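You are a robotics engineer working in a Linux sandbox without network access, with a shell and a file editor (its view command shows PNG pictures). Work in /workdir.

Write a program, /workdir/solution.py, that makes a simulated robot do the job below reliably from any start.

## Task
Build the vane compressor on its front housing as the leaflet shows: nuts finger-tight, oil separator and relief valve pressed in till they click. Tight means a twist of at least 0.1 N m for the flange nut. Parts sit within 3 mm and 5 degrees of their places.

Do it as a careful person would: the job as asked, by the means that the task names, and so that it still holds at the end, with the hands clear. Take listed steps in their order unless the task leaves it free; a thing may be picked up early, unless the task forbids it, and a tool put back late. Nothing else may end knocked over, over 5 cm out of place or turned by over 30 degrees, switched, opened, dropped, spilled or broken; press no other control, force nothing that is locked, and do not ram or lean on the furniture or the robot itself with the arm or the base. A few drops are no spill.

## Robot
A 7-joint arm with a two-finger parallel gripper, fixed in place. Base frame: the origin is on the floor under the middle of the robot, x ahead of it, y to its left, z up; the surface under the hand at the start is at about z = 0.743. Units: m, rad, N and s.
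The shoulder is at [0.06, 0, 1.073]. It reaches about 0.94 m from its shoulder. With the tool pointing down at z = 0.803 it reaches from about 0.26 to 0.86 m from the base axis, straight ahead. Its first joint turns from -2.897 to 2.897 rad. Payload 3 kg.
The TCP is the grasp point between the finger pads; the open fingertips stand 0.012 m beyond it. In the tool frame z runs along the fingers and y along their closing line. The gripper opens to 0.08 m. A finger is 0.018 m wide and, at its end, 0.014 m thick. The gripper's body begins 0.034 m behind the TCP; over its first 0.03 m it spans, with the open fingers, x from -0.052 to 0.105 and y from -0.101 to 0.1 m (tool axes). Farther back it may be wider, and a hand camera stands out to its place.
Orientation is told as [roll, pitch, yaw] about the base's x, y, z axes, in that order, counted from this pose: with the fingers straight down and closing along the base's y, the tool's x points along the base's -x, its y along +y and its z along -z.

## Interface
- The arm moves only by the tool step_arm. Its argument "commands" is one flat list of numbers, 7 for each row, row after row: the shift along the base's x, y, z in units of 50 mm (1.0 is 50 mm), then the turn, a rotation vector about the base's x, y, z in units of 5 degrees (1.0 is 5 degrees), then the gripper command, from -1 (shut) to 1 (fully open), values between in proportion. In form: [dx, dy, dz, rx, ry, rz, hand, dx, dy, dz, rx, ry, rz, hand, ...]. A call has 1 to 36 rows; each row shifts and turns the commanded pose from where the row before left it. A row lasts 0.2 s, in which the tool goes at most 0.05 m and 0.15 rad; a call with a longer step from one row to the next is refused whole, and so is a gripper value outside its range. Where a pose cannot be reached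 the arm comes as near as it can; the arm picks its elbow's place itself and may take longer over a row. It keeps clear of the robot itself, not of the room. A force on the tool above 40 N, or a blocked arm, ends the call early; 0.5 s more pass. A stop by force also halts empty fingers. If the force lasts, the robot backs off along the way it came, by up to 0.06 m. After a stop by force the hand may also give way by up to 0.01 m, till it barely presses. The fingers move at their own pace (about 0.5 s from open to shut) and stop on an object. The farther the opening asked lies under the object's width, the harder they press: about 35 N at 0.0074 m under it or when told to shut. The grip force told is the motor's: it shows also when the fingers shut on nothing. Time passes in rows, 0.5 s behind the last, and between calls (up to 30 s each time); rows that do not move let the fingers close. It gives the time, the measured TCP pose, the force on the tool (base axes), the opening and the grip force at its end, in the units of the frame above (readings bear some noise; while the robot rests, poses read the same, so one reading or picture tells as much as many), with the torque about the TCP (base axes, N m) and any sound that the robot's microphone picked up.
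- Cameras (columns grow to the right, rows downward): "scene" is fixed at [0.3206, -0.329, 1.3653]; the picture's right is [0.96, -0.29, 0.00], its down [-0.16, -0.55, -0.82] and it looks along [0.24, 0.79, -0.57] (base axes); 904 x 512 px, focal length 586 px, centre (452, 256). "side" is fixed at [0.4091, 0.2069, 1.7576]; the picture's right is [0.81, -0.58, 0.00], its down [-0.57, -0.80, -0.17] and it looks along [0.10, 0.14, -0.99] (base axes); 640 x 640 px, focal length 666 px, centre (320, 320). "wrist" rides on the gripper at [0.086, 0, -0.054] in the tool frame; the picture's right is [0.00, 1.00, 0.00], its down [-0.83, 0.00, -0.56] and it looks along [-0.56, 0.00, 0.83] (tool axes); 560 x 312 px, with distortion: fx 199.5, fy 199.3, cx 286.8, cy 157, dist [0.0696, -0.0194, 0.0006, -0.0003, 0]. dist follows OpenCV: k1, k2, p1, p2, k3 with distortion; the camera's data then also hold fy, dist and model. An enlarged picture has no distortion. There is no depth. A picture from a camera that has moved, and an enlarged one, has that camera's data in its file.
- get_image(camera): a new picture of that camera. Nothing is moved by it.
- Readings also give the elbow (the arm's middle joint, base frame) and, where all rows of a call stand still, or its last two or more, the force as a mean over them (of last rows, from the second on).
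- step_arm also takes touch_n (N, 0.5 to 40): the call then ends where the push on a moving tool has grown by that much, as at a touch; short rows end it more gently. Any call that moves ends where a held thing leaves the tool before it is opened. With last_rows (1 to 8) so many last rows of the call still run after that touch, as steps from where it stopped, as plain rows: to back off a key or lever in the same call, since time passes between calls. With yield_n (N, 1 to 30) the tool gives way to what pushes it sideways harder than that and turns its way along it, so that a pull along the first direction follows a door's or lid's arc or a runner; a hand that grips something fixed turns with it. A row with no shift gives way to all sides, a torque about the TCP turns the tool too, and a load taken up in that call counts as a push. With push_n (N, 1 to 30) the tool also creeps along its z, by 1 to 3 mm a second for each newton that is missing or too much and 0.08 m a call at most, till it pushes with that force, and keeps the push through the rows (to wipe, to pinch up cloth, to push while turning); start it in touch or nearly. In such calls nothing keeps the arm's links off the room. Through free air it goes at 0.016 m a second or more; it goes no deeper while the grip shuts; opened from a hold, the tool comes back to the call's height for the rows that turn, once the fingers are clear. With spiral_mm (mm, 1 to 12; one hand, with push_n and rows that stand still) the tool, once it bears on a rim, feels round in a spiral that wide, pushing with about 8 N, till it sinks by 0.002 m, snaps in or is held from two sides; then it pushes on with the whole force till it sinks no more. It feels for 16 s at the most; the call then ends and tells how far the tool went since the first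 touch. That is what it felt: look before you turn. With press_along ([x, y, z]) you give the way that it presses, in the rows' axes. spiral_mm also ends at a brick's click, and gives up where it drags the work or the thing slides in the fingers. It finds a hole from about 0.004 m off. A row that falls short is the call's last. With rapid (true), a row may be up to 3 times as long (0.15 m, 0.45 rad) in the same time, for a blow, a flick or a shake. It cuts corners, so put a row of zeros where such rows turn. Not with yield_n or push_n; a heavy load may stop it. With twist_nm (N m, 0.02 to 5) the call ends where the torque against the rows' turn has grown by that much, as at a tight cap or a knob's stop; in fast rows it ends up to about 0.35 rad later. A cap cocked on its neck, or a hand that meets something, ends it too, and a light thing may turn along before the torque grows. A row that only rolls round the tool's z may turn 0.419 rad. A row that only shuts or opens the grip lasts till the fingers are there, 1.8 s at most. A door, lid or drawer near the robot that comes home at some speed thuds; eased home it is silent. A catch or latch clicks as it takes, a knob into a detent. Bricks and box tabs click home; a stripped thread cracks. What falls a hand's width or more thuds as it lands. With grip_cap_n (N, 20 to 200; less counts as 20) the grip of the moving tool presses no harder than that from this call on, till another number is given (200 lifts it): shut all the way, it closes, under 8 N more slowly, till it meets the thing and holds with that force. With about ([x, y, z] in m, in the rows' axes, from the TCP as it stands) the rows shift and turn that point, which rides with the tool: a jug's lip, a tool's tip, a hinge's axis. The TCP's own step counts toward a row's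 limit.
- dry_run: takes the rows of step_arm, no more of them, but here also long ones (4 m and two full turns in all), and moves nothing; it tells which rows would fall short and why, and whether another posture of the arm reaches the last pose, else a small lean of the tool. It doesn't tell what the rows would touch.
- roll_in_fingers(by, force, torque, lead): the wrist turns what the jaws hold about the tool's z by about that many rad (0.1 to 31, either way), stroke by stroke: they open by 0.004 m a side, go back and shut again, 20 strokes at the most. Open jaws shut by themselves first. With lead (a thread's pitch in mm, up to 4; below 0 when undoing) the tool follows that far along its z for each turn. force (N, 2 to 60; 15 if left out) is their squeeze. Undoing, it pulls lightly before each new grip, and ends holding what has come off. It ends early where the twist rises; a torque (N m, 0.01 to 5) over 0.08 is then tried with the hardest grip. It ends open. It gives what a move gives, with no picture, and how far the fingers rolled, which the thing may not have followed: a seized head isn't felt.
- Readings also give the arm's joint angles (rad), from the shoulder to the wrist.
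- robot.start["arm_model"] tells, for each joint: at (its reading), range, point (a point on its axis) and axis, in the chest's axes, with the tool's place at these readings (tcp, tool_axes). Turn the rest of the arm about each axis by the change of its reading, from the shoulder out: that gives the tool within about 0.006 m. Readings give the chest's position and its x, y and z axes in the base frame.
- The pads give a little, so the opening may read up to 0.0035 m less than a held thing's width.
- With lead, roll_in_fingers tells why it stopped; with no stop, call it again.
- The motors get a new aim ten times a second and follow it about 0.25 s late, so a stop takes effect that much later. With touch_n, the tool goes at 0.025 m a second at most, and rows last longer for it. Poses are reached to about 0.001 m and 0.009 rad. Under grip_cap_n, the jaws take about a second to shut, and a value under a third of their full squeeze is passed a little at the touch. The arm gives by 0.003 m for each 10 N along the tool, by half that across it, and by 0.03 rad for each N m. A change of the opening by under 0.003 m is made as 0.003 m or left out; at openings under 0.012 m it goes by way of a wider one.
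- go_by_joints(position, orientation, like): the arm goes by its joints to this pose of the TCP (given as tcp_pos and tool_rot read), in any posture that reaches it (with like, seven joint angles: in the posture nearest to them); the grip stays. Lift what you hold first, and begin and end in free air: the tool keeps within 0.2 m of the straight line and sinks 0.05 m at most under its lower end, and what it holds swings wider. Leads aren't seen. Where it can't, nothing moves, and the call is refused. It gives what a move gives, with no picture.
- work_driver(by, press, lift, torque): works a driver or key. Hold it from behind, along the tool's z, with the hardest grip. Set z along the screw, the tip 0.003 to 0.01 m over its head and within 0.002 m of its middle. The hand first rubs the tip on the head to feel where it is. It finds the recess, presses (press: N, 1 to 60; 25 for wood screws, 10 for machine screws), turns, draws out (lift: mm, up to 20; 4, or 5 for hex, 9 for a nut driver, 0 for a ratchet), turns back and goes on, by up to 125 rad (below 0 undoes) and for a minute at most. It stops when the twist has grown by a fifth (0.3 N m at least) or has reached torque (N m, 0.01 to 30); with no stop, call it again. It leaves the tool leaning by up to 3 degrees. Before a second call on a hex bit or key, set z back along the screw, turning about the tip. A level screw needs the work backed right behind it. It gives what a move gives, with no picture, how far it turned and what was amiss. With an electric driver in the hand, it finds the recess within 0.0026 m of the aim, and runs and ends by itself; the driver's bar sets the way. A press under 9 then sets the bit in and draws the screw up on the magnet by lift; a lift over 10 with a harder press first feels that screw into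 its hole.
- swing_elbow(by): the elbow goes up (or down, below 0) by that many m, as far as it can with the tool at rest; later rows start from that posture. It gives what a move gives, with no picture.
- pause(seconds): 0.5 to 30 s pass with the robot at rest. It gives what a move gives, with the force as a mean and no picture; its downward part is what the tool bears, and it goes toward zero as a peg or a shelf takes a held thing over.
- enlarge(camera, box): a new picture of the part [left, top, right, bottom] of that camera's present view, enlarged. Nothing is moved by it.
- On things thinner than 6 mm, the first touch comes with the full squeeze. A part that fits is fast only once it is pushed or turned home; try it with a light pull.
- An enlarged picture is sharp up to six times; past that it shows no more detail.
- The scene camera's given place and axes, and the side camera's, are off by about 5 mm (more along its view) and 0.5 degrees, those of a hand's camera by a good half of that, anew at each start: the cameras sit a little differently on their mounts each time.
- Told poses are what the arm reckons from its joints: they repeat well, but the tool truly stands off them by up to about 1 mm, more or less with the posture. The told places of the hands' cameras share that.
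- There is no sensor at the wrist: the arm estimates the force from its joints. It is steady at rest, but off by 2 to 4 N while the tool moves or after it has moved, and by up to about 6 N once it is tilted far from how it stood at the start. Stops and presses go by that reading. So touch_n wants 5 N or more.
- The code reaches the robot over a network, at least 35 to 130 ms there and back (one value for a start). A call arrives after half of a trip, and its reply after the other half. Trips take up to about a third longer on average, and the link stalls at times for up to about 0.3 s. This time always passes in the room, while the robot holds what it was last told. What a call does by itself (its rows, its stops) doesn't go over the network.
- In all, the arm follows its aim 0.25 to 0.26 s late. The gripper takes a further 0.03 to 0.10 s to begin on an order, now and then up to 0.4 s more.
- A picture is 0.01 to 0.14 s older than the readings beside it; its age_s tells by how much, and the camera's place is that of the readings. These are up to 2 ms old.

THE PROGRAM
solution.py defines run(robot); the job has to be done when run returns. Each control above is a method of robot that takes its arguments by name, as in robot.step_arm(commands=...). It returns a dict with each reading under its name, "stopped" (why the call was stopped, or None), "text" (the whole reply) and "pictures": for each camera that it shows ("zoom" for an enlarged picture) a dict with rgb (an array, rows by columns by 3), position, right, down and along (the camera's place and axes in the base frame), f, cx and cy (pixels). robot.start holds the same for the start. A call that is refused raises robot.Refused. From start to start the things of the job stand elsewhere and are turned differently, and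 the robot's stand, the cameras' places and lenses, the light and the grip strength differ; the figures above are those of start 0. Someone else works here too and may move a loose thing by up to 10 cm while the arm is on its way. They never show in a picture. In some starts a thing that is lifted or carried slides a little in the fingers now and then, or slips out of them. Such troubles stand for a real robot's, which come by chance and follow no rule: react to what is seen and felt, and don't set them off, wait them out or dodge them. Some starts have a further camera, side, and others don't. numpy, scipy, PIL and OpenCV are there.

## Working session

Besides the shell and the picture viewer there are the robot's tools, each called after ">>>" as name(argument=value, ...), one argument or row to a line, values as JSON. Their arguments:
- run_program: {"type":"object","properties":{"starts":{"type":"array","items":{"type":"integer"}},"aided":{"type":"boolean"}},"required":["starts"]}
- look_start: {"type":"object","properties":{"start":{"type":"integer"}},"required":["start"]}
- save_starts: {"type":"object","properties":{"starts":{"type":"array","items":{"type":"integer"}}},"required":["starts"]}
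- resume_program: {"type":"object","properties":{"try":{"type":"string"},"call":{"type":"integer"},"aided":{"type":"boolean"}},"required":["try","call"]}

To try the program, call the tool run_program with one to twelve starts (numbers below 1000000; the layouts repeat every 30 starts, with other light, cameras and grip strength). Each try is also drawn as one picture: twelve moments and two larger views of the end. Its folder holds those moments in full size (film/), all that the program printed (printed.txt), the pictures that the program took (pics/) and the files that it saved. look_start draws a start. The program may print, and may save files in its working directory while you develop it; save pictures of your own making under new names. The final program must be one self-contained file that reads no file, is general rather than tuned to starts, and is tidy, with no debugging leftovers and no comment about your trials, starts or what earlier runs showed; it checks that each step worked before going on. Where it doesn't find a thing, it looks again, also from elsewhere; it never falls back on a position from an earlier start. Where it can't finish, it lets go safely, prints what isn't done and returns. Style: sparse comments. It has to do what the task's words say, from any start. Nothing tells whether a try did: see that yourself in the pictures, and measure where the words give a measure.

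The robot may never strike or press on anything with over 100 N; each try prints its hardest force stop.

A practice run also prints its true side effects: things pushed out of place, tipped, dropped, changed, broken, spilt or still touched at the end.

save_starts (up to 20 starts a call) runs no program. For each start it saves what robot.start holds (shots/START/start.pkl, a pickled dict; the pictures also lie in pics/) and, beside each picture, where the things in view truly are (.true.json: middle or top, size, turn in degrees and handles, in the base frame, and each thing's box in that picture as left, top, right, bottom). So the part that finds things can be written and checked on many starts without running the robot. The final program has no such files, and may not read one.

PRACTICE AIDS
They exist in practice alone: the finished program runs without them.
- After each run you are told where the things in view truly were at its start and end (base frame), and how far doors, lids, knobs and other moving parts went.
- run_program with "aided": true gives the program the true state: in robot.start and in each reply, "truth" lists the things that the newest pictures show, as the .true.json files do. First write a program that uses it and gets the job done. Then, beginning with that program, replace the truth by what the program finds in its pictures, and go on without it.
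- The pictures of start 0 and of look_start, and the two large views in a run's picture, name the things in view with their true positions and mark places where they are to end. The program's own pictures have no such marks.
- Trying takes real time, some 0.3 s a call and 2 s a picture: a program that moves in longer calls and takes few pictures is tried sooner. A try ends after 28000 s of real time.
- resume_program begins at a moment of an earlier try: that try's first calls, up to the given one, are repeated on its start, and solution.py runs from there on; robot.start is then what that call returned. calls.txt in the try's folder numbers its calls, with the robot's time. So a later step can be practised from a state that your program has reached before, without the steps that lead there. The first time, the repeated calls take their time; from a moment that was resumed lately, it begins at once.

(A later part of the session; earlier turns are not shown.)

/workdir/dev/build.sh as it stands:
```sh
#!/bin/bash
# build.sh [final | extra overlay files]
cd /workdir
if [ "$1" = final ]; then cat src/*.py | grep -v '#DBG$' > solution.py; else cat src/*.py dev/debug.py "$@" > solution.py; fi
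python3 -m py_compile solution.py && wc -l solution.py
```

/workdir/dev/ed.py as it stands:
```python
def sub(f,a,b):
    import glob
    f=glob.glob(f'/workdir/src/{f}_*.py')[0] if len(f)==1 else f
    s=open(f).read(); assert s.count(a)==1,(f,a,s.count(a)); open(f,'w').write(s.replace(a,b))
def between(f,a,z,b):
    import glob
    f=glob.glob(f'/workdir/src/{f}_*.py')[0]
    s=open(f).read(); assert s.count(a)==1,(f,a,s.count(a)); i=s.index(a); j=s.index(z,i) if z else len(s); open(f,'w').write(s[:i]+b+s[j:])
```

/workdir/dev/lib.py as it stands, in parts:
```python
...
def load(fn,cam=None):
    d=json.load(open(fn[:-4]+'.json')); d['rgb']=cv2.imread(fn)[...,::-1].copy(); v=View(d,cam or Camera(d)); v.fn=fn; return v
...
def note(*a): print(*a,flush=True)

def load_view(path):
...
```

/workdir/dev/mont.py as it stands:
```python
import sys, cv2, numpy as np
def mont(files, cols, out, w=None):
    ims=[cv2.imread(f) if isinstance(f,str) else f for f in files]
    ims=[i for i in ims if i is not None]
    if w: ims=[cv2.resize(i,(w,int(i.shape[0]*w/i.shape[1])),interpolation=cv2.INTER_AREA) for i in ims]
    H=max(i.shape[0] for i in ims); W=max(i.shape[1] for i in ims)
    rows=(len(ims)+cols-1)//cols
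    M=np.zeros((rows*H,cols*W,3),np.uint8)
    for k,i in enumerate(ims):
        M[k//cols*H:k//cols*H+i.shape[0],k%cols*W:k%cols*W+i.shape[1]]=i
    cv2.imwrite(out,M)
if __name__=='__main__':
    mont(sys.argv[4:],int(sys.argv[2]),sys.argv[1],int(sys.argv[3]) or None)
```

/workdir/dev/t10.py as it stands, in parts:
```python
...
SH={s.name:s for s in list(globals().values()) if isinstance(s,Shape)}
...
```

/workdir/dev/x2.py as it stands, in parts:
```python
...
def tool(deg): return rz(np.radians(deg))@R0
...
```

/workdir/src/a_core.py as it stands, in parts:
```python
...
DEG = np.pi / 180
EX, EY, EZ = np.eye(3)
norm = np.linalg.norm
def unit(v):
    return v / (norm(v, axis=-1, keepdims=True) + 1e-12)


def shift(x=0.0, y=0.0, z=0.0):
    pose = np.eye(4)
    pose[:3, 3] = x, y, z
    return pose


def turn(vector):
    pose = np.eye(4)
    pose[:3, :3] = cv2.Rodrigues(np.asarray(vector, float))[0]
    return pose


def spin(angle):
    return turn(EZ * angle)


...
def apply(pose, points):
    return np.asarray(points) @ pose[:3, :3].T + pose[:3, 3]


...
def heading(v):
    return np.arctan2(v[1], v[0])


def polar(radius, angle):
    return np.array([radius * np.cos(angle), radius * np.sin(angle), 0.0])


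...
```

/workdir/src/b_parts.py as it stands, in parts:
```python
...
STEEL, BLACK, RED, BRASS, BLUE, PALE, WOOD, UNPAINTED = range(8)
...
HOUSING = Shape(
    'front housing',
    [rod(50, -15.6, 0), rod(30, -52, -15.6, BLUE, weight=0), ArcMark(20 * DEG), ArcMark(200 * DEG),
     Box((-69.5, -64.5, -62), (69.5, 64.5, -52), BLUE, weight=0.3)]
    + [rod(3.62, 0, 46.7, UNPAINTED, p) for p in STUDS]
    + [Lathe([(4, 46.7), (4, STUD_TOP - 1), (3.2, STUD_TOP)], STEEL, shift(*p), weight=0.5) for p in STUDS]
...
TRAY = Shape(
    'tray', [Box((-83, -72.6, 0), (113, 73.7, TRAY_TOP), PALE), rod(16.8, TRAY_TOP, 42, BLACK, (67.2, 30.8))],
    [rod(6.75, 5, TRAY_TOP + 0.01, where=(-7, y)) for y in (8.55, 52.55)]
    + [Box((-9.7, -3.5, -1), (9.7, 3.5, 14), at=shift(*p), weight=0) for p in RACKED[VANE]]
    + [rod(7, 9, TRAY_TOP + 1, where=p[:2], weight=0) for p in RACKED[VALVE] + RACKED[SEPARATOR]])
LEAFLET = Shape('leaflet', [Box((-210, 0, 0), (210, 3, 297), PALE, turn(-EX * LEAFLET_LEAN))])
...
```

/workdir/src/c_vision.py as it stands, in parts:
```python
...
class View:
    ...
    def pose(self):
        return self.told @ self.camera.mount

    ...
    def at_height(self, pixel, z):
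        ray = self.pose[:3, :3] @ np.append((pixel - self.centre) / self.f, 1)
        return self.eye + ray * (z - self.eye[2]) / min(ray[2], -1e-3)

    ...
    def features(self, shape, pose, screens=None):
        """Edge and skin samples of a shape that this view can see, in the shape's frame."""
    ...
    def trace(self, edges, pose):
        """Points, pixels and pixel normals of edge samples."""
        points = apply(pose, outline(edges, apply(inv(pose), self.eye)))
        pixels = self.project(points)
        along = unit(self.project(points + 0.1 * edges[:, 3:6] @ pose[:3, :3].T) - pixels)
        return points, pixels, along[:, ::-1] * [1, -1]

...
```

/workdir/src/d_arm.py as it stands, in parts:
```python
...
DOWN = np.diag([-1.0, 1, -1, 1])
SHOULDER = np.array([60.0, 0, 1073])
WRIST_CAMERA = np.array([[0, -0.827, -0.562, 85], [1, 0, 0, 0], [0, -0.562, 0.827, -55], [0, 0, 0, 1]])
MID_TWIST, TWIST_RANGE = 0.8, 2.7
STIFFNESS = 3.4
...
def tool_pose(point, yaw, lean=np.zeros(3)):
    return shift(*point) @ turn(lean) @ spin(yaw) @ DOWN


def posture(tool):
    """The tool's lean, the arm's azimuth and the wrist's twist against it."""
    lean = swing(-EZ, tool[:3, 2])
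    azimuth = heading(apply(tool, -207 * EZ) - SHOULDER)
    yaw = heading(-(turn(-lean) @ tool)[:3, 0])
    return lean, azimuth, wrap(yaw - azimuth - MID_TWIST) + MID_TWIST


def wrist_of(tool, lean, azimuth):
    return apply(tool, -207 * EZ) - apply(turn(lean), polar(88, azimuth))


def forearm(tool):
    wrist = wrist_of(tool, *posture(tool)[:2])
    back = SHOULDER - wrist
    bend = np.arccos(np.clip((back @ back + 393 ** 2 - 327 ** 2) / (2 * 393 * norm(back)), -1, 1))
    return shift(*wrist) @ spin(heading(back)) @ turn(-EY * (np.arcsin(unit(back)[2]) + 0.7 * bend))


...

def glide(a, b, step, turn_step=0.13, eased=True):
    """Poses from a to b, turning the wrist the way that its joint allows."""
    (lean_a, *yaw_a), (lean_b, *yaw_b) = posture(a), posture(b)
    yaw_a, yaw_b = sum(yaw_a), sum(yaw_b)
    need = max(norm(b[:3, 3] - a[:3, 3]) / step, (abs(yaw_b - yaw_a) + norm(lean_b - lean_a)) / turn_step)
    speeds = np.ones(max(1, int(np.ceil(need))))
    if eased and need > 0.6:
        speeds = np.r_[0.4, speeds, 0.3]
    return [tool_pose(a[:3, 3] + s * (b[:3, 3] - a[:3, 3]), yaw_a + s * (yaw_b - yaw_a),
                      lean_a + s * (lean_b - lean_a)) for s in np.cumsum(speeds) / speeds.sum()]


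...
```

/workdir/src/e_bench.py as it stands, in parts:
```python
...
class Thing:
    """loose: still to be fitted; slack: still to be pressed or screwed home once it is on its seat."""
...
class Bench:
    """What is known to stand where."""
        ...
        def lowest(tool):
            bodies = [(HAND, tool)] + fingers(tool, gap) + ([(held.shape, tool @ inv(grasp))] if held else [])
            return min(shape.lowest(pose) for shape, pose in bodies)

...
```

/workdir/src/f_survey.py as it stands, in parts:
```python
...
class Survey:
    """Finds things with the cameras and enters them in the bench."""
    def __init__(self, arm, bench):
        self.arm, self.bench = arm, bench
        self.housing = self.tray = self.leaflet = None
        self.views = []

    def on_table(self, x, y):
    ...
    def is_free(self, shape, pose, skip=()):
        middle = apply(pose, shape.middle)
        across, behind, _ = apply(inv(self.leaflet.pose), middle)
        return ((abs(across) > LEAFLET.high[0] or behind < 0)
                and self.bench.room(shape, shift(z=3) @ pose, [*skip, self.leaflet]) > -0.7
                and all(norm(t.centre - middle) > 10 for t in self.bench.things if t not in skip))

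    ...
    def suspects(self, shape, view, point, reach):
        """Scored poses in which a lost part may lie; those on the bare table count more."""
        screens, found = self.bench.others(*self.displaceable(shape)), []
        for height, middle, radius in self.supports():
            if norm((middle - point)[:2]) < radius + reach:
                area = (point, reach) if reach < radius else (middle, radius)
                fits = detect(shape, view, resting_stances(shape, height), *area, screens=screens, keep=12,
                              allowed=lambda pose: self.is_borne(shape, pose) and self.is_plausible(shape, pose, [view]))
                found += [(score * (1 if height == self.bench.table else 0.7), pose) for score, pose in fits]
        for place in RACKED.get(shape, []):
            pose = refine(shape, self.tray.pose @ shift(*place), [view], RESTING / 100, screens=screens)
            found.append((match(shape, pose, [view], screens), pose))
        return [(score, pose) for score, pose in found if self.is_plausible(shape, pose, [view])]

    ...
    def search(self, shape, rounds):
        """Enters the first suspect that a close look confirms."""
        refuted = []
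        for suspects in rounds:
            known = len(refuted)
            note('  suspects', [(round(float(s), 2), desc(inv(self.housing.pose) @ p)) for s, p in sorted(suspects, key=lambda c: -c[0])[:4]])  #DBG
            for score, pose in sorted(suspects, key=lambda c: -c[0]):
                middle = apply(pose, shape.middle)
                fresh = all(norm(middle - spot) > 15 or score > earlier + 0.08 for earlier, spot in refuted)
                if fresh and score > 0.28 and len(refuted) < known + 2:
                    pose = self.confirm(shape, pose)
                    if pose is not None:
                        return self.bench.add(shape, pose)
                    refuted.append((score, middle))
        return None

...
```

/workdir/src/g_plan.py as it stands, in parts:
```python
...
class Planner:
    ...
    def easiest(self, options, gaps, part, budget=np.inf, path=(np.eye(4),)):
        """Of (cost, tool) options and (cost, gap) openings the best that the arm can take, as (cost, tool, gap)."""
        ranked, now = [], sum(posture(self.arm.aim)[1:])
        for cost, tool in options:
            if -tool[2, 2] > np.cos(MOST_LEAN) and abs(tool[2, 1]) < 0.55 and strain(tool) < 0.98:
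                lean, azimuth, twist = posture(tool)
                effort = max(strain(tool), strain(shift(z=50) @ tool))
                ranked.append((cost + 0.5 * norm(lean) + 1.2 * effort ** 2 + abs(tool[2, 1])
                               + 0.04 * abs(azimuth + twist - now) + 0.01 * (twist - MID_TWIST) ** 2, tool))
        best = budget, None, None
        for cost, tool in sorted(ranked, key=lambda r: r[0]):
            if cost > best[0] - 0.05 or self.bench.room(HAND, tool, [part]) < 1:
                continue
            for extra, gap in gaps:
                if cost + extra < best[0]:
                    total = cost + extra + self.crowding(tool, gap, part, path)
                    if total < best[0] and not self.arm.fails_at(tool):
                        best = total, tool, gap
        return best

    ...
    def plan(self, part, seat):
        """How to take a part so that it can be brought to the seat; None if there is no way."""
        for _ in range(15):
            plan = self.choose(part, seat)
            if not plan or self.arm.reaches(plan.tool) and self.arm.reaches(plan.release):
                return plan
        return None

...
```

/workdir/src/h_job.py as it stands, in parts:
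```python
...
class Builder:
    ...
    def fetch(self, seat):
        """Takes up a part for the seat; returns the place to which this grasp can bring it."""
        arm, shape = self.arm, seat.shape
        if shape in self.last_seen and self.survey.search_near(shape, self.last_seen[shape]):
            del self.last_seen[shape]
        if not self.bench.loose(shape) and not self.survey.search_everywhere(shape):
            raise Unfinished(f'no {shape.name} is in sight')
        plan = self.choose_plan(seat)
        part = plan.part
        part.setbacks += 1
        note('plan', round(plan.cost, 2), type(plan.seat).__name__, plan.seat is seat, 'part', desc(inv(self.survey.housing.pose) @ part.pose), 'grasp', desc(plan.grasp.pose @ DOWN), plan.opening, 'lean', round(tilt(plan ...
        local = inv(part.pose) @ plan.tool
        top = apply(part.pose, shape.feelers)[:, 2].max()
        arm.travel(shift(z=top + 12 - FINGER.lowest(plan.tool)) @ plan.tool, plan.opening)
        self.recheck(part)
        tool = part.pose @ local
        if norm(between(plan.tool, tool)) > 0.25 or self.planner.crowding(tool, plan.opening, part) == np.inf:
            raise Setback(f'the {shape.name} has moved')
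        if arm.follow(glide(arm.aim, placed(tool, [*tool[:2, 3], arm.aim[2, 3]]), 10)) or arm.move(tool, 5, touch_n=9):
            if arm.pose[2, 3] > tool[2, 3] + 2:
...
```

```bash
cd /workdir/dev && cat t26.py && cat t23.py && cat t10.py && cat drop.py && cat debug.py && cat b.sh && cat ed.py
```

```text
from t10 import *
import lib
lib.note=lambda *a:None; lib.show=lambda *a:None
for arg in sys.argv[1:]:
    run,name,ns=arg.split(':'); shape=[s for s in SH.values() if s.name.endswith(name)][0]
    d=glob.glob(f'/workdir/runs/{run}')[0]; table=pickle.load(open(d+'/ck00.pkl','rb'))['table']
    for n in map(int,ns.split(',')):
        v,_,screens=load_view(glob.glob(d+f'/v{n:03d}*.pkl')[0])
        b=Bench(); b.table=table; b.things=[Thing(s,p,s not in (HOUSING,TRAY,LEAFLET) and norm((p-screens[0][1])[:2,3])>60) for s,p in screens]
        S=Survey(None,b); S.housing,S.leaflet,S.tray=b.things[:3]; t=time.time()
        found=sorted(S.suspects(shape,v,v.at_height(v.extent/2,table),220),key=lambda c:-c[0]); out=[]; seen=[]
        for s,p in found:
            m=apply(inv(S.housing.pose)@p,shape.middle)
            if s>.24 and all(norm(m-q)>15 for q in seen): seen.append(m); out.append(f'{s:.2f}({m[0]:.0f},{m[1]:.0f},{m[2]+62:.0f})t{tilt(p)/DEG:.0f}')
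        print(run,name,n,f'{time.time()-t:.0f}s',*out[:4],flush=True)
from t10 import *
rng=np.random.default_rng(int(sys.argv[1]))
for shape,k in ((NUT,15),(BEARING,11),(VALVE,16),(SEPARATOR,17),(ROTOR,2),(SLEEVE,9),(VANE,7)):
  if len(sys.argv)>3 and shape.name.split()[-1] not in sys.argv[3:]: continue
  out=[]
  for i in range(8):
    B,seat=ck(sys.argv[2],k); part=B.bench.loose(shape)[0]
    st=spin(rng.uniform(0,7))@FALLEN[shape][0][0]@spin(rng.uniform(0,7)*(shape is not VANE))
    if shape is NUT and i==0: st=ON_HEAD
    c=part.centre; tray=B.survey.tray
    while True:
        p=np.r_[c[:2]+rng.normal(0,45,2),B.bench.table]
        if TRAY.distance(apply(inv(tray.pose),[p+5*EZ]))[0]<0: p[2]+=TRAY_TOP
        part.pose=shift(*p-EZ*shape.lowest(st)-apply(st,shape.middle)*[1,1,0])@st
        if B.bench.room(shape,shift(z=3)@part.pose,[part])>1: break
    t=time.time(); o=[]
    def drag(part):
        for way in itertools.islice(B.ways_out(part),6):
            for stroke in (way,way/2,way/4):
                if norm(stroke)>10 and B.planner.drag(part,stroke): part.pose=shift(*stroke)@part.pose; o.append(f'drag{norm(stroke):.0f}'); return True
        o.append('FAIL'+desc(inv(B.survey.housing.pose)@part.pose))
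    B.drag_out=drag
    for _ in range(5):
      try:
        s=seat(k); plan=B.choose_plan(s); end=plan.release@inv(plan.grasp.pose)
        o.append(f"{'seat' if plan.seat is s else 'spot'}{plan.cost:.1f}w{plan.grasp.width:.0f}"+(f"e{tilt(end)/DEG:.0f}" if tilt(end)>.1 else ''))
        if plan.seat is s: break
        if tilt(end)<.6 or tilt(end)>2.6: break
        if shape is NUT: end=placed(spin(heading(end[:3,2]))@FALLEN[NUT][0][0],end[:3,3])
        part.pose=shift(z=B.bench.table-shape.lowest(end))@end
      except Setback:
        if o[-1].startswith('FAIL'): break
    else: o.append('LOOP')
    out.append(' '.join(o)+f' {time.time()-t:.0f}s')
  print(shape.name,' | '.join(out),flush=True)
from lib import *
SH={s.name:s for s in list(globals().values()) if isinstance(s,Shape)}
class FA:
    aim=tool_pose([400,0,1100],0); held=None
    def fails_at(s,t): return False
    def reaches(s,t): return True
def mk(n):
    th,cl,T=pickle.load(open(f'/tmp/bench{n}.pkl','rb'))
    B=Builder.__new__(Builder); b=B.bench=Bench(); b.table=T; b.clutter=cl
    for nm,p,l in th: b.add(SH[nm],p,l)
    B.arm=FA(); B.survey=Survey(B.arm,b); B.survey.housing=b.things[0]; B.survey.tray=b.things[2]; B.survey.leaflet=b.things[1]; B.planner=Planner(B.arm,b)
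    return B
def ck(run,done):
    c=pickle.load(open(glob.glob(f'/workdir/runs/{run}*/ck{done:02d}.pkl')[0],'rb'))
    B=Builder.__new__(Builder); b=B.bench=Bench(); b.table=c['table']; b.clutter=np.array(c['clutter'],float).reshape(-1,3)
    for nm,p,l,sb in c['things']: b.things.append(Thing(SH[nm],np.array(p),l))
    B.arm=FA(); B.arm.aim=np.array(c['aim']); B.survey=Survey(B.arm,b); B.survey.housing=b.things[0]; B.survey.tray=b.things[2]; B.survey.leaflet=b.things[1]; B.planner=Planner(B.arm,b)
    fitted={t.shape:t for t in b.things if not t.loose}
    def seat(k):
        shape,host,local,mouth,depths,guide=STEPS[k]
        return Seat(shape,fitted[host],local,mouth,depths,fitted[guide])
    return B,seat
def pl(B,part,seat):
    t=time.time()
    try: plan=B.choose_plan(seat); part=plan.part
    except Setback: return part,f'{part.shape.name.split()[-1][:3]} FAIL {time.time()-t:.0f}s'
    c,tool,gap=B.planner.release_pose(part,plan.grasp.pose,plan.grasp.width,plan.seat)
    return part,f"{part.shape.name.split()[-1][:3]}{'' if plan.seat is seat else '*'+type(plan.seat).__name__} c{plan.cost:.1f} p{tilt(plan.grasp.pose@DOWN)/DEG:.0f} l{tilt(plan.tool@DOWN)/DEG:.0f}/{tilt(tool@DOWN)/DEG:.0f} d{plan.seat.depth(tool@inv(plan.grasp.pose)):.0f} {time.time()-t:.0f}s"
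if __name__=='__main__':
  for n in map(int,sys.argv[1:]):
    B=mk(n); fitted={HOUSING:B.survey.housing}; out=[]
    for shape,host,local,mouth,depths,guide in STEPS:
        seat=Seat(shape,fitted[host],local,mouth,depths,fitted[guide])
        if not B.bench.loose(shape): continue
        part,o=pl(B,B.bench.loose(shape)[0],seat); out.append(o)
        part.pose=seat.pose; part.loose=False; fitted[shape]=part
    print(n,' | '.join(out),flush=True)


_fetch = Builder.fetch
_dropped = []
def _drop_fetch(self, seat):
    place = _fetch(self, seat)
    arm = self.arm
    if self.done in _DROP and self.done not in _dropped and place is seat:
        _dropped.append(self.done)
        rng = np.random.default_rng(int(self.survey.housing.pose[0, 3] * 10) + self.done)
        arm.nudge(6 * EZ)
        tool = about(arm.aim[:3, 3], arm.aim[:3, 1] * rng.choice([-1, 1]) * rng.uniform(0.1, 0.3)) @ arm.aim
        if self.bench.hand_room(tool, arm.gap + 14, [arm.held]) > 2 and strain(tool) < 0.9 and self.bench.room(arm.held.shape, tool @ inv(arm.grasp), [arm.held]) > 1: arm.move(tool)
        note('ODD test drop')
        held, arm.held = arm.held, None
        arm.grip(arm.gap + 12)
        arm.held = held
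        raise Slipped('dropped for the test')
    return place
Builder.fetch = _drop_fetch
_DROP = (2, 5, 8, 12, 16, 17)


import time as _time, pickle as _pickle, traceback as _tb, os as _os
np.set_printoptions(suppress=True, linewidth=220, precision=2)
_t0 = _time.time(); _shown = [0]; _robot = [None]
def note(*a): print(f'[{_time.time() - _t0:.0f}s #{getattr(_robot[0], "_n", 0)}]', *a, flush=True)
def desc(p): return f"({p[0,3]:.1f},{p[1,3]:.1f},{p[2,3]:.1f}) yaw {heading(p[:,0])/DEG:.1f} tilt {tilt(p)/DEG:.1f}"
def show(v, items, screens=(), text=''):
    im = np.clip(v.rgb[..., ::-1], 0, 255).astype(np.uint8).copy()
    raw = cv2.imencode('.png', np.clip(v.rgb / v.camera.gain + .5, 0, 255).astype(np.uint8))[1]
    for i, (shape, pose) in enumerate(items):
        e, s = v.features(shape, pose, list(screens) + (items[:i] if text == 'hover' else []))
        for u in v.trace(e, pose)[1]: cv2.circle(im, tuple(int(x) for x in np.clip(u * 16, -1e6, 1e6)), 7, [(0,255,0),(255,0,255),(255,255,0),(0,0,255)][i % 4], -1, cv2.LINE_AA, 4)
    _shown[0] += 1
    label = f'{_shown[0]} {text}'
    cv2.putText(im, label, (4, 18), 0, .6, (0,0,0), 3); cv2.putText(im, label, (4, 18), 0, .6, (0,255,255), 1)
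    name = f'v{_shown[0]:03d}_{text.split()[0]}'
    cv2.imwrite(name + '.jpg', im)
    sc = lambda l: [(s.name, p) for s, p in l]
    _pickle.dump(dict(raw=raw, told=v.told, f=v.f, centre=v.centre, mount=v.camera.mount, gain=v.camera.gain, own=sc(v.screens), items=sc(items), screens=sc(screens)), open(name + '.pkl', 'wb'))
    print('        <', name)
def checkpoint(b):
    a = b.arm
    _pickle.dump(dict(things=[(t.shape.name, t.pose.tolist(), t.loose, t.setbacks) for t in b.bench.things], table=float(b.bench.table), clutter=b.bench.clutter.round().astype(int).tolist(),
                      mount=a.camera.mount.tolist(), gain=a.camera.gain.tolist(), aim=a.aim.tolist(), opening=float(a.opening), done=b.done), open(f'ck{b.done:02d}.pkl', 'wb'))
    note('checkpoint', b.done)
def after_step(b):
    checkpoint(b)
    if 'truth' not in b.arm.robot.start: return
    H = b.survey.housing.pose
    for t in b.arm.robot.get_image(camera='wrist')['truth']:
        q = apply(inv(H), np.array(t['centre']) * 1e3)
        if np.hypot(*q[:2]) < 60 and t['name'] == STEPS[b.done - 1][0].name: note('  TRUTH', t['name'], q.round(1), round(t['yaw'] - heading(H[:3, 0]) / DEG, 1), t['tilt'], np.array(t['foot_top_z']) * 1e3 - H[2, 3])
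_run = run
def run(robot):
    _robot[0] = robot
    try: _run(robot)
    except Exception: print(_tb.format_exc())
    import resource; note('END'); note('ODD peak MB', resource.getrusage(0).ru_maxrss // 1024, 'cpu', round(_time.process_time()))
    print('\n' * 2500)
#!/bin/bash
# b.sh RUN [width]: only the steps where something happened
cd /workdir; python3 dev/brief.py $1 9000 | sed 's/cf0\.[0-3][^ ]* //g; s/ v[0-9]\{3\} cf/ cf/g' | python3 -c "
import sys,re
for l in sys.stdin:
    l=l.rstrip()
    if not l or not (l.startswith('##') or re.search(r'!|\*|felt|ODD|STOP|dry|g0\.[0-3]|hand0\.[0-3]',l)): continue
    l=re.sub(r'cf\S+ (cf\S+)',r'\1',l)
    l=re.sub(r'((?:![A-Z ,:]+ ))\1+',r'\1(repeated) ',l)
    l=l.replace('{ODD test drop} !DROPPED FOR THE TEST','DROP').replace('OUT OF THE FINGERS','').replace('{heard snap}','snap').replace('{heard thud}','thud')
    print(l[:${2:-700}])"
def sub(f,a,b):
    import glob
    f=glob.glob(f'/workdir/src/{f}_*.py')[0] if len(f)==1 else f
    s=open(f).read(); assert s.count(a)==1,(f,a,s.count(a)); open(f,'w').write(s.replace(a,b))
def between(f,a,z,b):
    import glob
    f=glob.glob(f'/workdir/src/{f}_*.py')[0]
    s=open(f).read(); assert s.count(a)==1,(f,a,s.count(a)); i=s.index(a); j=s.index(z,i) if z else len(s); open(f,'w').write(s[:i]+b+s[j:])
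```

```bash
cd /workdir/dev && ./build.sh && time python3 t26.py 024_start0:vane:24 025_start6:vane:49 025_start13:vane:61 026_start1:vane:32,34
```

```text
2069 solution.py
024_start0 vane 24 6s 0.36(207,-34,25)t0 0.25(182,58,20)t90
025_start6 vane 49 5s 0.68(212,-141,20)t0 0.48(211,-125,38)t0 0.42(225,-109,25)t0 0.38(422,-25,20)t0
025_start13 vane 61 4s 0.62(437,-52,20)t0 0.55(210,-65,20)t90 0.47(211,-68,38)t0 0.35(221,-81,25)t0
026_start1 vane 32 4s 0.68(209,-92,25)t0
026_start1 vane 34 4s 0.72(209,-92,25)t0 0.38(160,-92,38)t0
real	0m23.052s
user	0m22.951s
sys	0m0.092s
```

```bash
cd /workdir/dev && cat > t27.py <<'E'
from t10 import *
import lib
lib.note=lambda *a:None; lib.show=lambda *a:None
ims=[]
for arg in sys.argv[1:]:
    run,name,ns=arg.split(':'); shape=[s for s in SH.values() if s.name.endswith(name)][0]
    d=glob.glob(f'/workdir/runs/{run}')[0]; table=pickle.load(open(d+'/ck00.pkl','rb'))['table']
    for n in map(int,ns.split(',')):
        v,_,screens=load_view(glob.glob(d+f'/v{n:03d}*.pkl')[0])
        b=Bench(); b.table=table; b.things=[Thing(s,p,s not in (HOUSING,TRAY,LEAFLET) and norm((p-screens[0][1])[:2,3])>60) for s,p in screens]
        S=Survey(None,b); S.housing,S.leaflet,S.tray=b.things[:3]; t=time.time()
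        found=sorted(S.suspects(shape,v,v.at_height(v.extent/2,table),220),key=lambda c:-c[0]); out=[]; seen=[]
        im=cv2.resize(np.clip(v.rgb[...,::-1],0,255).astype(np.uint8),None,fx=1,fy=1)
        for i,(s,p) in enumerate(found[:4]):
            e,_=v.features(shape,p,screens)
            for u in v.trace(e,p)[1]: cv2.circle(im,tuple(int(x) for x in u*16),7,[(0,255,0),(255,0,255),(255,255,0),(0,0,255)][i],-1,cv2.LINE_AA,4)
        ims.append(im)
cv2.imwrite('/tmp/m.png',np.vstack([cv2.resize(i,(900,500)) for i in ims]))
E
python3 t27.py 024_start0:vane:24 025_start6:vane:49 025_start13:vane:61
```

```text
(no output)
```

View /tmp/m.png

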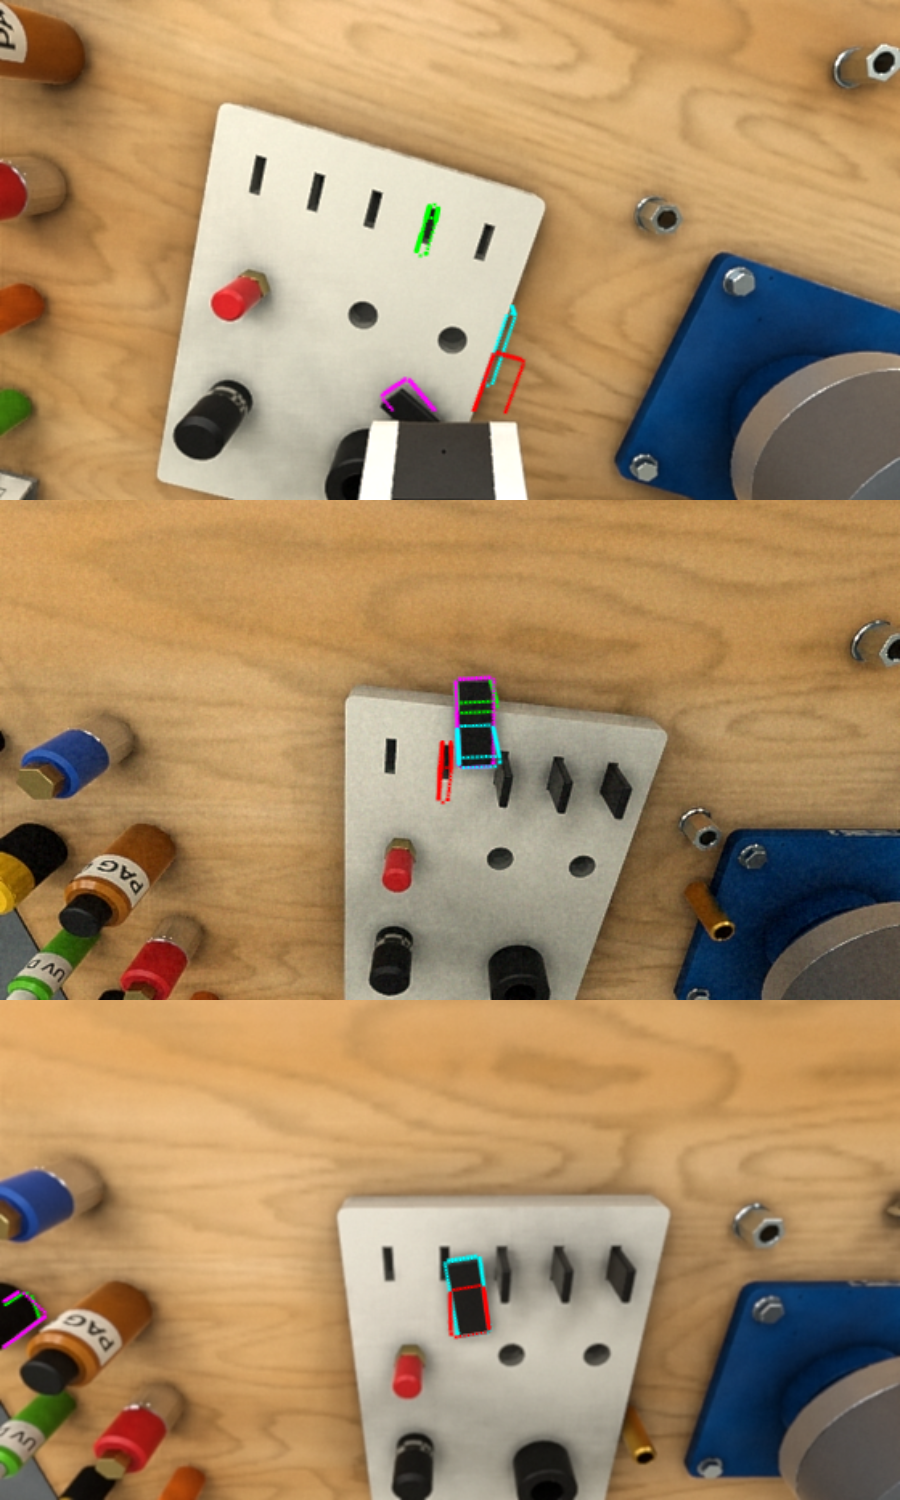

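```bash
cd /workdir/dev && PYTHONPATH=. python3 - <<'E'
from ed import *
sub('f','''        """Scored poses in which a lost part may lie; those on the bare table count more."""
''','''        """Scored poses in which a lost part may lie. Steel is easily mistaken on anything but the table."""
''')
sub('f','''                found += [(score * (1 if height == self.bench.table else 0.7), pose) for score, pose in fits]
''','''                trust = 0.7 if shape.paint == STEEL and height > self.bench.table else 1
                found += [(trust * score, pose) for score, pose in fits]
''')
sub('f','''                middle = apply(pose, shape.middle)
                fresh = all(norm(middle - spot) > 15 or score > earlier + 0.08 for earlier, spot in refuted)
''','''                foot = np.append(apply(pose, shape.middle)[:2], shape.lowest(pose))
                fresh = all(norm(foot - spot) > 15 or score > earlier + 0.08 for earlier, spot in refuted)
''')
sub('f','refuted.append((score, middle))','refuted.append((score, foot))')
E
sed -i 's/m=apply(inv(S.housing.pose)@p,shape.middle)/m=apply(inv(S.housing.pose)@p,shape.middle); m[2]=shape.lowest(p)-S.housing.pose[2,3]/' t26.py
./build.sh && time python3 t26.py 024_start0:vane:24 025_start6:vane:49 025_start13:vane:61 026_start1:vane:32,34; cat lib.py; ls ../runs | tail -20
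```

```text
2070 solution.py
024_start0 vane 24 6s 0.36(207,-34,5)t0 0.35(182,58,18)t90
025_start6 vane 49 5s 0.92(211,-128,18)t90 0.68(212,-141,0)t0 0.42(225,-109,5)t0 0.40(194,1,18)t0
025_start13 vane 61 4s 0.78(210,-65,18)t90 0.62(437,-52,0)t0 0.35(221,-81,5)t0 0.31(423,-30,-0)t0
026_start1 vane 32 4s 0.68(209,-92,5)t0 0.43(209,-81,18)t90 0.34(163,-100,18)t0
026_start1 vane 34 4s 0.72(209,-92,5)t0 0.55(160,-92,18)t0 0.32(217,-92,18)t90
import os
os.environ['OMP_NUM_THREADS']=os.environ['OPENBLAS_NUM_THREADS']='1'
import glob, json, sys, time, pickle
sys.path.insert(0,'/workdir/dev')
for _f in sorted(glob.glob('/workdir/src/*.py')): exec(compile(open(_f).read(),_f,'exec'))
from mont import mont
np.set_printoptions(suppress=True,linewidth=200,precision=2)
def load(fn,cam=None):
    d=json.load(open(fn[:-4]+'.json')); d['rgb']=cv2.imread(fn)[...,::-1].copy(); v=View(d,cam or Camera(d)); v.fn=fn; return v
def draw(v,items,k=1,screens=(),text=''):
    im=cv2.resize(np.clip(v.rgb[...,::-1],0,255).astype(np.uint8),None,fx=k,fy=k,interpolation=cv2.INTER_CUBIC)
    for i,(shape,pose) in enumerate(items):
        e,s=v.features(shape,pose,screens)
        for u in v.trace(e,pose)[1]: cv2.circle(im,tuple(int(x) for x in np.clip(((u+.5)*k-.5)*16,-1e6,1e6)),9,[(0,255,0),(255,0,255),(255,255,0),(0,0,255)][i%4],-1,cv2.LINE_AA,4)
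    if text: cv2.putText(im,text,(4,16),0,.5,(0,0,0),3); cv2.putText(im,text,(4,16),0,.5,(0,255,255),1)
    return im
def desc(p): return f"({p[0,3]:.1f},{p[1,3]:.1f},{p[2,3]:.1f}) yaw {heading(p[:,0])/DEG:.1f} tilt {np.arccos(np.clip(p[2,2],-1,1))/DEG:.1f}"
M0=shift(1.1,-1.41,3.76)@turn(-np.array([.12,.08,.49])*.01)
def truth(n):
    out={}
    for f in glob.glob(f'/workdir/shots/{n}/pics/*.true.json'):
        for t in json.load(open(f))['things']: out[(t['name'],tuple(t['centre']))]=t
    return list(out.values())
CAM=np.array([[0,-0.8266,-0.5628,84.77],[1,0,0,-.3],[0,-0.5628,0.8266,-55.2],[0,0,0,1]])
def wload(fn,mount,gap=80):
    v=load(fn,mount); v.tool=v.told@inv(CAM); v.screens=fingers(v.tool,gap); return v
def survey_views(n):
    d=sorted(glob.glob(f'/workdir/runs/01[34]_start{n}'))[-1]; mount=load(sorted(glob.glob(d+'/pics/*zoom.png'))[12]).camera
    vs=[wload(f,mount) for f in sorted(glob.glob(d+'/pics/*zoom.png'))]
    k=8 if '013' in d else 7
    return load(d+'/pics/000_scene.png'),mount,vs[:k],[v for v in vs[k:] if v.f>260],[v for v in vs[k:] if v.f<=260]
def tune(make,p,steps,cases,slack,rounds=2,mounts=False,screens=lambda c:(),spread=1):
    base=make(**p)
    def mk(q):
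        s=make(**q); s.__dict__['skin']=base.skin; return s
    def sc(s):
        tot=np.zeros(2)
        for c in cases:
            for v in c[1]:
                e,_=v.features(s,c[0],screens(c))
                if len(e)<3: continue
                _,px,nr=v.trace(e,c[0]); tot+=v.probe(px,nr,max(.8,.15/v.pixel_size(c[0][:3,3])))[1].sum(),len(e)
        return tot[0]/tot[1]
    for r in range(rounds):
        s=mk(p)
        for c in cases: c[0]=refine(s,c[0],c[1],slack,spread=spread,camera=c[1][0].camera if mounts else None,screens=screens(c))
        for k,st in steps.items():
            xs=p[k]+st*np.arange(-4,5)/(1+r); ys=np.array([sc(mk({**p,k:x})) for x in xs]); p[k]=float(xs[np.convolve(np.pad(ys,1,'edge'),[.5,1,.5],'valid').argmax()])
            if r==0: print('  ',k,round(p[k],2),(ys-ys.min())*100)
        print({k:round(v,2) for k,v in p.items()},round(sc(mk(p)),3),flush=True)
    return p
def note(*a): print(*a,flush=True)

def load_view(path):
    import pickle, cv2
    d = pickle.load(open(path, 'rb'))
    shapes = {s.name: s for s in globals().values() if isinstance(s, Shape)}
    cam = Camera.__new__(Camera); cam.mount, cam.gain = d['mount'], d['gain']
    t = d['told']
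    pic = dict(rgb=cv2.imdecode(d['raw'], 1), position=t[:3, 3] / 1000, right=t[:3, 0], down=t[:3, 1], along=t[:3, 2], f=d['f'], cx=d['centre'][0] + .5, cy=d['centre'][1] + .5)
    un = lambda l: [(shapes[n], p) for n, p in l]
    return View(pic, cam, un(d['own'])), un(d['items']), un(d['screens'])
022_start3
022_start4
022_start5
023_start12
023_start4
023_start5
024_start0
024_start11
024_start3
024_start9
025_start1
025_start10
025_start13
025_start6
025_start7
025_start8
026_start1
026_start10
026_start14
026_start8
real	0m23.158s
user	0m23.006s
sys	0m0.144s
```

```bash
cd /workdir && grep -n "dry" runs/026_start8/printed.txt | head -5 | cut -c1-500; grep -h " dry " runs/02*/printed.txt | sed 's/^\[[^]]*\] //' | cut -c1-330 | sort | uniq -c | sort -rn | head -30
```

```text
116:[428s #192] dry would fall short: row 5 (row 5: joint 5 at its end (1 is at the shoulder); short by 0.006 m and 0.017 rad; no clear posture reaches the last pose from here; it does with the tool turned by [0.175, 0.0 (460.8,108.0,770.4) yaw 12.2 tilt 135.0 [ 0.18 -0.76  0.  ] (np.float64(0.27872546711753027), np.float64(3.081738380992439)) 0.6685583359665699
118:[428s #195] dry would fall short: row 9, 10, 11, 12 (row 9: joint 4, 6 at its end (1 is at the shoulder); short by 0.002 m and 0.052 rad; another posture of the arm reaches the last pose) (460.7,108.6,821.8) yaw 26.2 tilt 133.3 [-0.01 -0.81  0.  ] (np.float64(0.4146767756130008), np.float64(3.050225696840524)) 0.6438461212596248
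119:[429s #196] dry would fall short: row 11, 12, 13 (row 11: joint 4, 6 at its end (1 is at the shoulder); short by 0.054 m and 0.017 rad; another posture of the arm reaches the last pose) (460.7,108.6,821.8) yaw 26.2 tilt 133.3 [-0.01 -0.81  0.  ] (np.float64(0.4146767756130008), np.float64(3.050225696840524)) 0.6438461212596248
120:[429s #197] dry would fall short: row 12, 13, 14 (row 12: joint 4, 6 at its end (1 is at the shoulder); short by 0.043 m and 0.0 rad; another posture of the arm reaches the last pose) (460.7,108.6,821.8) yaw 26.2 tilt 133.3 [-0.01 -0.81  0.  ] (np.float64(0.4146767756130008), np.float64(3.050225696840524)) 0.6438461212596248
121:[429s #198] dry would fall short: row 11, 12, 13, 14, 15 (row 11: joint 1, 7 at its end (1 is at the shoulder); short by 0.006 m and 0.105 rad; another posture of the arm reaches the last pose) (460.7,108.6,821.8) yaw 26.2 tilt 133.3 [-0.01 -0.81  0.  ] (np.float64(0.4146767756130008), np.float64(3.050225696840524)) 0.6438461212596248
     12 dry would fall short: row 9, 10, 11, 12 (row 9: joint 4, 6 at its end (1 is at the shoulder); short by 0.002 m and 0.052 rad; another posture of the arm reaches the last pose) (460.7,108.6,821.8) yaw 26.2 tilt 133.3 [-0.01 -0.81  0.  ] (np.float64(0.4146767756130008), np.float64(3.050225696840524)) 0.6438461212596248
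     12 dry would fall short: row 12, 13, 14 (row 12: joint 4, 6 at its end (1 is at the shoulder); short by 0.043 m and 0.0 rad; another posture of the arm reaches the last pose) (460.7,108.6,821.8) yaw 26.2 tilt 133.3 [-0.01 -0.81  0.  ] (np.float64(0.4146767756130008), np.float64(3.050225696840524)) 0.6438461212596248
     12 dry would fall short: row 11, 12, 13, 14, 15 (row 11: joint 1, 7 at its end (1 is at the shoulder); short by 0.006 m and 0.105 rad; another posture of the arm reaches the last pose) (460.7,108.6,821.8) yaw 26.2 tilt 133.3 [-0.01 -0.81  0.  ] (np.float64(0.4146767756130008), np.float64(3.050225696840524)) 0.6438461212596248
     12 dry would fall short: row 11, 12, 13 (row 11: joint 4, 6 at its end (1 is at the shoulder); short by 0.054 m and 0.017 rad; another posture of the arm reaches the last pose) (460.7,108.6,821.8) yaw 26.2 tilt 133.3 [-0.01 -0.81  0.  ] (np.float64(0.4146767756130008), np.float64(3.050225696840524)) 0.6438461212596248
      1 dry would fall short: row 7, 8 (row 7: joint 3, 7 at its end (1 is at the shoulder); short by 0.015 m and 0.122 rad; another posture of the arm reaches the last pose) (396.3,336.9,755.7) yaw 40.4 tilt 160.0 [ 0.23 -0.27  0.  ] (np.float64(0.8006457177992419), np.float64(3.0455946153672446)) 0
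      1 dry would fall short: row 5, 6, 7 (row 5: the arm would meet the robot's body; short by 0.003 m and 0.122 rad; another posture of the arm reaches the last pose) (389.7,331.3,756.1) yaw 40.4 tilt 150.0 [ 0.34 -0.4   0.  ] (np.float64(0.8115116404460408), np.float64(3.0347286927204458)) 0
      1 dry would fall short: row 5 (row 5: joint 5 at its end (1 is at the shoulder); short by 0.006 m and 0.017 rad; no clear posture reaches the last pose from here; it does with the tool turned by [0.175, 0.0 (460.8,108.0,770.4) yaw 12.2 tilt 135.0 [ 0.18 -0.76  0.  ] (np.float64(0.27872546711753027), np.float64(3.081738380992439)) 
      1 dry would fall short: row 3 (row 3: the arm is stretched; short by 0.032 m and 0.0 rad; another posture of the arm reaches the last pose) (396.9,137.5,1075.2) yaw -160.9 tilt 180.0 [ 0. -0.  0.] (np.float64(0.387481486575666), np.float64(-0.05400593682181909)) 0
      1 dry would fall short: row 2, 3 (row 2: the arm is stretched; short by 0.045 m and 0.0 rad; another posture of the arm reaches the last pose) (396.9,137.5,1075.2) yaw -160.9 tilt 180.0 [ 0. -0.  0.] (np.float64(0.387481486575666), np.float64(-0.05400593682181909)) 0
      1 dry would fall short: row 2, 3 (row 2: the arm is stretched; short by 0.01 m and 0.0 rad; another posture of the arm reaches the last pose) (264.0,326.6,1087.4) yaw -129.0 tilt 180.0 [ 0. -0.  0.] (np.float64(1.012419563024946), np.float64(-0.1214578666477919)) 0
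      1 dry would fall short: row 2 (row 2: the arm is stretched; short by 0.045 m and 0.0 rad; another posture of the arm reaches the last pose) (396.9,137.5,1075.2) yaw -160.9 tilt 180.0 [ 0. -0.  0.] (np.float64(0.387481486575666), np.float64(-0.05400593682181909)) 0
      1 dry would fall short: row 2 (row 2: the arm is stretched; short by 0.037 m and 0.0 rad; another posture of the arm reaches the last pose) (395.6,141.2,1076.5) yaw -160.4 tilt 180.0 [ 0. -0.  0.] (np.float64(0.3982668554557049), np.float64(-0.0554314434114509)) 0
```

```bash
cd /workdir/dev && PYTHONPATH=. python3 - <<'E'
from ed import *
between('d','def forearm(tool):','def glide(a, b','''def elbow_angles(wrist):
    """Seen from the wrist: how steeply the shoulder lies above it, and the elbow above the shoulder."""
    back = SHOULDER - wrist
    bend = np.arccos(np.clip((back @ back + LOWER_ARM ** 2 - UPPER_ARM ** 2) / (2 * LOWER_ARM * norm(back)), -1, 1))
    return np.arcsin(unit(back)[2]), bend


def forearm(tool):
    wrist = wrist_of(tool, *posture(tool)[:2])
    slope, bend = elbow_angles(wrist)
    return shift(*wrist) @ spin(heading(SHOULDER - wrist)) @ turn(-EY * (slope + 0.7 * bend))


def strain(tool):
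    """0 where the arm is at ease, over 1 where it cannot hold the pose."""
    lean, azimuth, twist = posture(tool)
    wrist = wrist_of(tool, lean, azimuth)
    sideways, outward = abs(lean @ polar(1, azimuth)), lean @ polar(1, azimuth - np.pi / 2)
    return max(0, (norm(wrist - SHOULDER) - 674) / 40, (260 - norm((wrist - SHOULDER)[:2])) / 80,
               (outward + sum(elbow_angles(wrist)) - 1.67) / 0.55,
               (abs(twist - MID_TWIST) + 0.5 * sideways - TWIST_RANGE) / 0.3 + 1)


''')
sub('d','''SHOULDER = np.array([60.0, 0, 1073])
''','''SHOULDER = np.array([60.0, 0, 1073])
UPPER_ARM, LOWER_ARM = 327, 393
''')
sub('g','''        self.arm, self.bench = arm, bench

    def crowding''','''        self.arm, self.bench = arm, bench
        self.thwarted = []

    def crowding''')
sub('g','''                ranked.append((cost + 0.5 * norm(lean) + 1.2 * effort ** 2 + abs(tool[2, 1])
''','''                repeats = sum(norm((tool - t)[:3, 3]) < 8 and abs(tool[:3, 1] @ t[:3, 1]) > 0.96 and tool[:3, 2] @ t[:3, 2] > 0.96
                              for t in self.thwarted)
                ranked.append((cost + 0.5 * norm(lean) + 1.2 * effort ** 2 + abs(tool[2, 1]) + 1.5 * repeats
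''')
sub('h','''        part.setbacks += 1
        note('plan',''','''        part.setbacks += 1
        self.planner.thwarted.append(plan.tool)
        note('plan',''')
E
cat > /tmp/t.py <<'E'
from lib import *
for p,l,tw in (((460.7,108.6,770),(-.01,-.81,0),3.05),((460.7,108.6,821),(-.01,-.81,0),3.05),((460.8,108,770),(.18,-.76,0),3.08),((396,337,756),(.23,-.27,0),3.04),((389.7,331,756),(.34,-.4,0),3.03)):
    t=tool_pose(p,heading(np.array(p)-SHOULDER)+tw,np.array(l)); print(round(strain(t),2),np.round(posture(t)[1:],2))
for r in (300,350,400,450,500,550,600,700):
    print(r,[round(float(strain(tool_pose([r,0,760],0,np.array([0,-L*DEG,0])))),2) for L in (0,10,20,30,45)])
E
PYTHONPATH=. python3 /tmp/t.py
```

```text
Traceback (most recent call last):
  File "/tmp/t.py", line 1, in <module>
    from lib import *
  File "/workdir/dev/lib.py", line 5, in <module>
    for _f in sorted(glob.glob('/workdir/src/*.py')): exec(compile(open(_f).read(),_f,'exec'))
                                                      ~~~~^^^^^^^^^^^^^^^^^^^^^^^^^^^^^^^^^^^^
  File "/workdir/src/a_core.py", line 7, in <module>
    import cv2
ModuleNotFoundError: No module named 'cv2'
```

```bash
cd /workdir/dev && PYTHONPATH=.:$PYTHONPATH python3 /tmp/t.py; grep -h " plan " ../runs/02[1-6]*/printed.txt | awk '{for(i=1;i<=NF;i++) if($i=="lean" && $(i+1)>=25) print}' | sed 's/^\[[^]]*\] //' | cut -c1-200 | sort | uniq -c | head -40
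```

```text
1.49 [0.41 2.9 ]
1.29 [0.41 2.9 ]
1.58 [0.28 3.06]
0.05 [0.8  3.03]
0.6 [0.81 3.01]
300 [1.35, 1.78, 2.17, 2.5, 2.86]
350 [0.72, 1.16, 1.54, 1.87, 2.41]
400 [0.1, 0.53, 0.92, 1.25, 2.06]
450 [0.0, 0.0, 0.37, 0.94, 1.76]
500 [0.0, 0.0, 0.16, 0.71, 1.5]
550 [0.0, 0.0, 0.0, 0.49, 1.25]
600 [0.0, 0.0, 0.0, 0.29, 1.03]
700 [0.0, 0.0, 0.0, 0.0, 0.61]
      1 plan 1.41 Seat True part (244.5,80.4,-52.0) yaw 106.1 tilt 0.0 grasp (-1.8,0.0,38.2) yaw 0.0 tilt 30.0 36 lean 30 strain 0.31
      1 plan 1.89 Seat True part (323.5,72.5,-62.0) yaw 116.3 tilt 0.0 grasp (1.8,0.0,33.2) yaw 0.0 tilt 30.0 27 lean 30 strain 0
      1 plan 1.93 Seat True part (297.0,-226.3,-51.0) yaw 96.2 tilt 89.9 grasp (-5.6,0.0,38.1) yaw 0.0 tilt 45.0 36 lean 45 strain 0
      1 plan 1.93 Seat True part (316.2,-261.2,-34.6) yaw -129.3 tilt 90.0 grasp (-1.4,-2.2,96.1) yaw 57.6 tilt 45.0 30 lean 46 strain 0
      1 plan 1.94 Seat True part (148.7,-243.1,-51.0) yaw 151.8 tilt 90.0 grasp (-5.6,0.0,38.1) yaw 0.0 tilt 45.0 36 lean 45 strain 0
      1 plan 10.98 Spot False part (373.2,17.9,-34.6) yaw -8.0 tilt 90.0 grasp (3.2,0.8,94.3) yaw 14.4 tilt 65.0 30 lean 25 strain 0
      1 plan 2.06 Seat True part (-201.8,86.4,-62.0) yaw -5.0 tilt 0.0 grasp (0.5,-1.8,30.7) yaw 105.0 tilt 30.0 50 lean 30 strain 0.42
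      1 plan 2.21 Seat True part (281.7,-207.6,-34.6) yaw -37.4 tilt 90.0 grasp (-2.3,-1.3,96.1) yaw 28.8 tilt 45.0 30 lean 45 strain 0.41
      1 plan 2.36 Seat True part (-232.2,-189.0,-34.6) yaw 150.8 tilt 90.0 grasp (-1.9,-1.8,96.1) yaw 43.2 tilt 45.0 30 lean 45 strain 0.5
      1 plan 2.44 Seat True part (-192.5,-247.7,-55.5) yaw 152.0 tilt 90.0 grasp (-9.8,0.0,33.1) yaw 0.0 tilt 45.0 27 lean 45 strain 0
     12 plan 2.54 Seat True part (225.3,-224.9,-34.6) yaw -30.3 tilt 90.0 grasp (-2.6,0.0,96.1) yaw 0.0 tilt 45.0 30 lean 47 strain 0.64
      1 plan 2.56 Seat True part (271.1,-197.5,-34.8) yaw -129.7 tilt 89.7 grasp (-1.9,-1.8,100.1) yaw 43.2 tilt 45.0 30 lean 46 strain 0
      1 plan 2.64 Seat True part (-55.2,-171.2,-54.9) yaw 152.0 tilt 90.0 grasp (-9.3,0.0,27.1) yaw 0.0 tilt 45.0 28 lean 45 strain 0
      1 plan 2.64 Seat True part (268.5,-189.3,-34.6) yaw -121.2 tilt 90.0 grasp (-2.3,-1.3,100.1) yaw 28.8 tilt 45.0 30 lean 45 strain 0
      1 plan 2.65 Seat True part (140.9,-25.6,-57.0) yaw 92.9 tilt 0.0 grasp (-1.8,0.0,42.2) yaw 0.0 tilt 30.0 18 lean 30 strain 0
      1 plan 2.67 Seat True part (-295.0,190.8,-62.0) yaw -50.8 tilt 0.0 grasp (2.6,0.0,19.6) yaw 0.0 tilt 45.0 38 lean 45 strain 0.67
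      1 plan 2.69 Seat True part (321.0,-163.4,-34.6) yaw -23.5 tilt 90.0 grasp (-2.3,-1.3,96.1) yaw 28.8 tilt 45.0 30 lean 45 strain 0.75
      1 plan 2.72 Spot False part (-239.9,85.8,-62.0) yaw -157.6 tilt 0.0 grasp (0.0,2.6,30.6) yaw 90.0 tilt 45.0 50 lean 45 strain 0.71
      1 plan 2.77 Spot False part (-67.8,-168.0,-53.4) yaw -60.9 tilt 93.5 grasp (-9.5,0.0,15.9) yaw 0.0 tilt 55.0 27.5 lean 39 strain 0
      1 plan 3.76 Spot False part (-77.5,-222.1,-53.3) yaw 21.5 tilt 97.0 grasp (8.0,4.6,14.8) yaw 30.0 tilt 65.0 28.9 lean 32 strain 0
      1 plan 4.48 Seat True part (-126.3,-37.8,-55.5) yaw 69.3 tilt 90.0 grasp (-9.8,0.0,39.1) yaw 0.0 tilt 45.0 17.5 lean 45 strain 0
      1 plan 4.56 Seat False part (212.4,-147.8,-42.0) yaw -177.1 tilt 90.0 grasp (-0.0,-13.6,27.1) yaw 90.0 tilt 45.0 30 lean 45 strain 0
      1 plan 4.66 Seat False part (185.3,-63.7,-42.0) yaw -173.3 tilt 90.0 grasp (-0.0,-13.6,33.1) yaw 90.0 tilt 45.0 30 lean 45 strain 0.57
      1 plan 4.69 Seat False part (168.9,-208.0,-60.0) yaw 162.6 tilt 90.0 grasp (-0.0,-13.6,33.1) yaw 90.0 tilt 45.0 30 lean 45 strain 0
      1 plan 5.48 Spot False part (366.4,24.0,-50.9) yaw -89.7 tilt 89.9 grasp (-5.8,0.0,28.4) yaw 0.0 tilt 55.0 36 lean 35 strain 0
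      1 plan 6.21 Spot False part (323.3,-136.8,-54.9) yaw 151.9 tilt 90.0 grasp (-5.6,7.8,19.0) yaw -10.0 tilt 90.0 46.0 lean 40 strain 0
      1 plan 6.7 Spot False part (-80.2,-222.2,-55.1) yaw 16.2 tilt 94.4 grasp (-8.5,8.4,9.0) yaw 20.0 tilt 90.0 32.0 lean 33 strain 0.17
```

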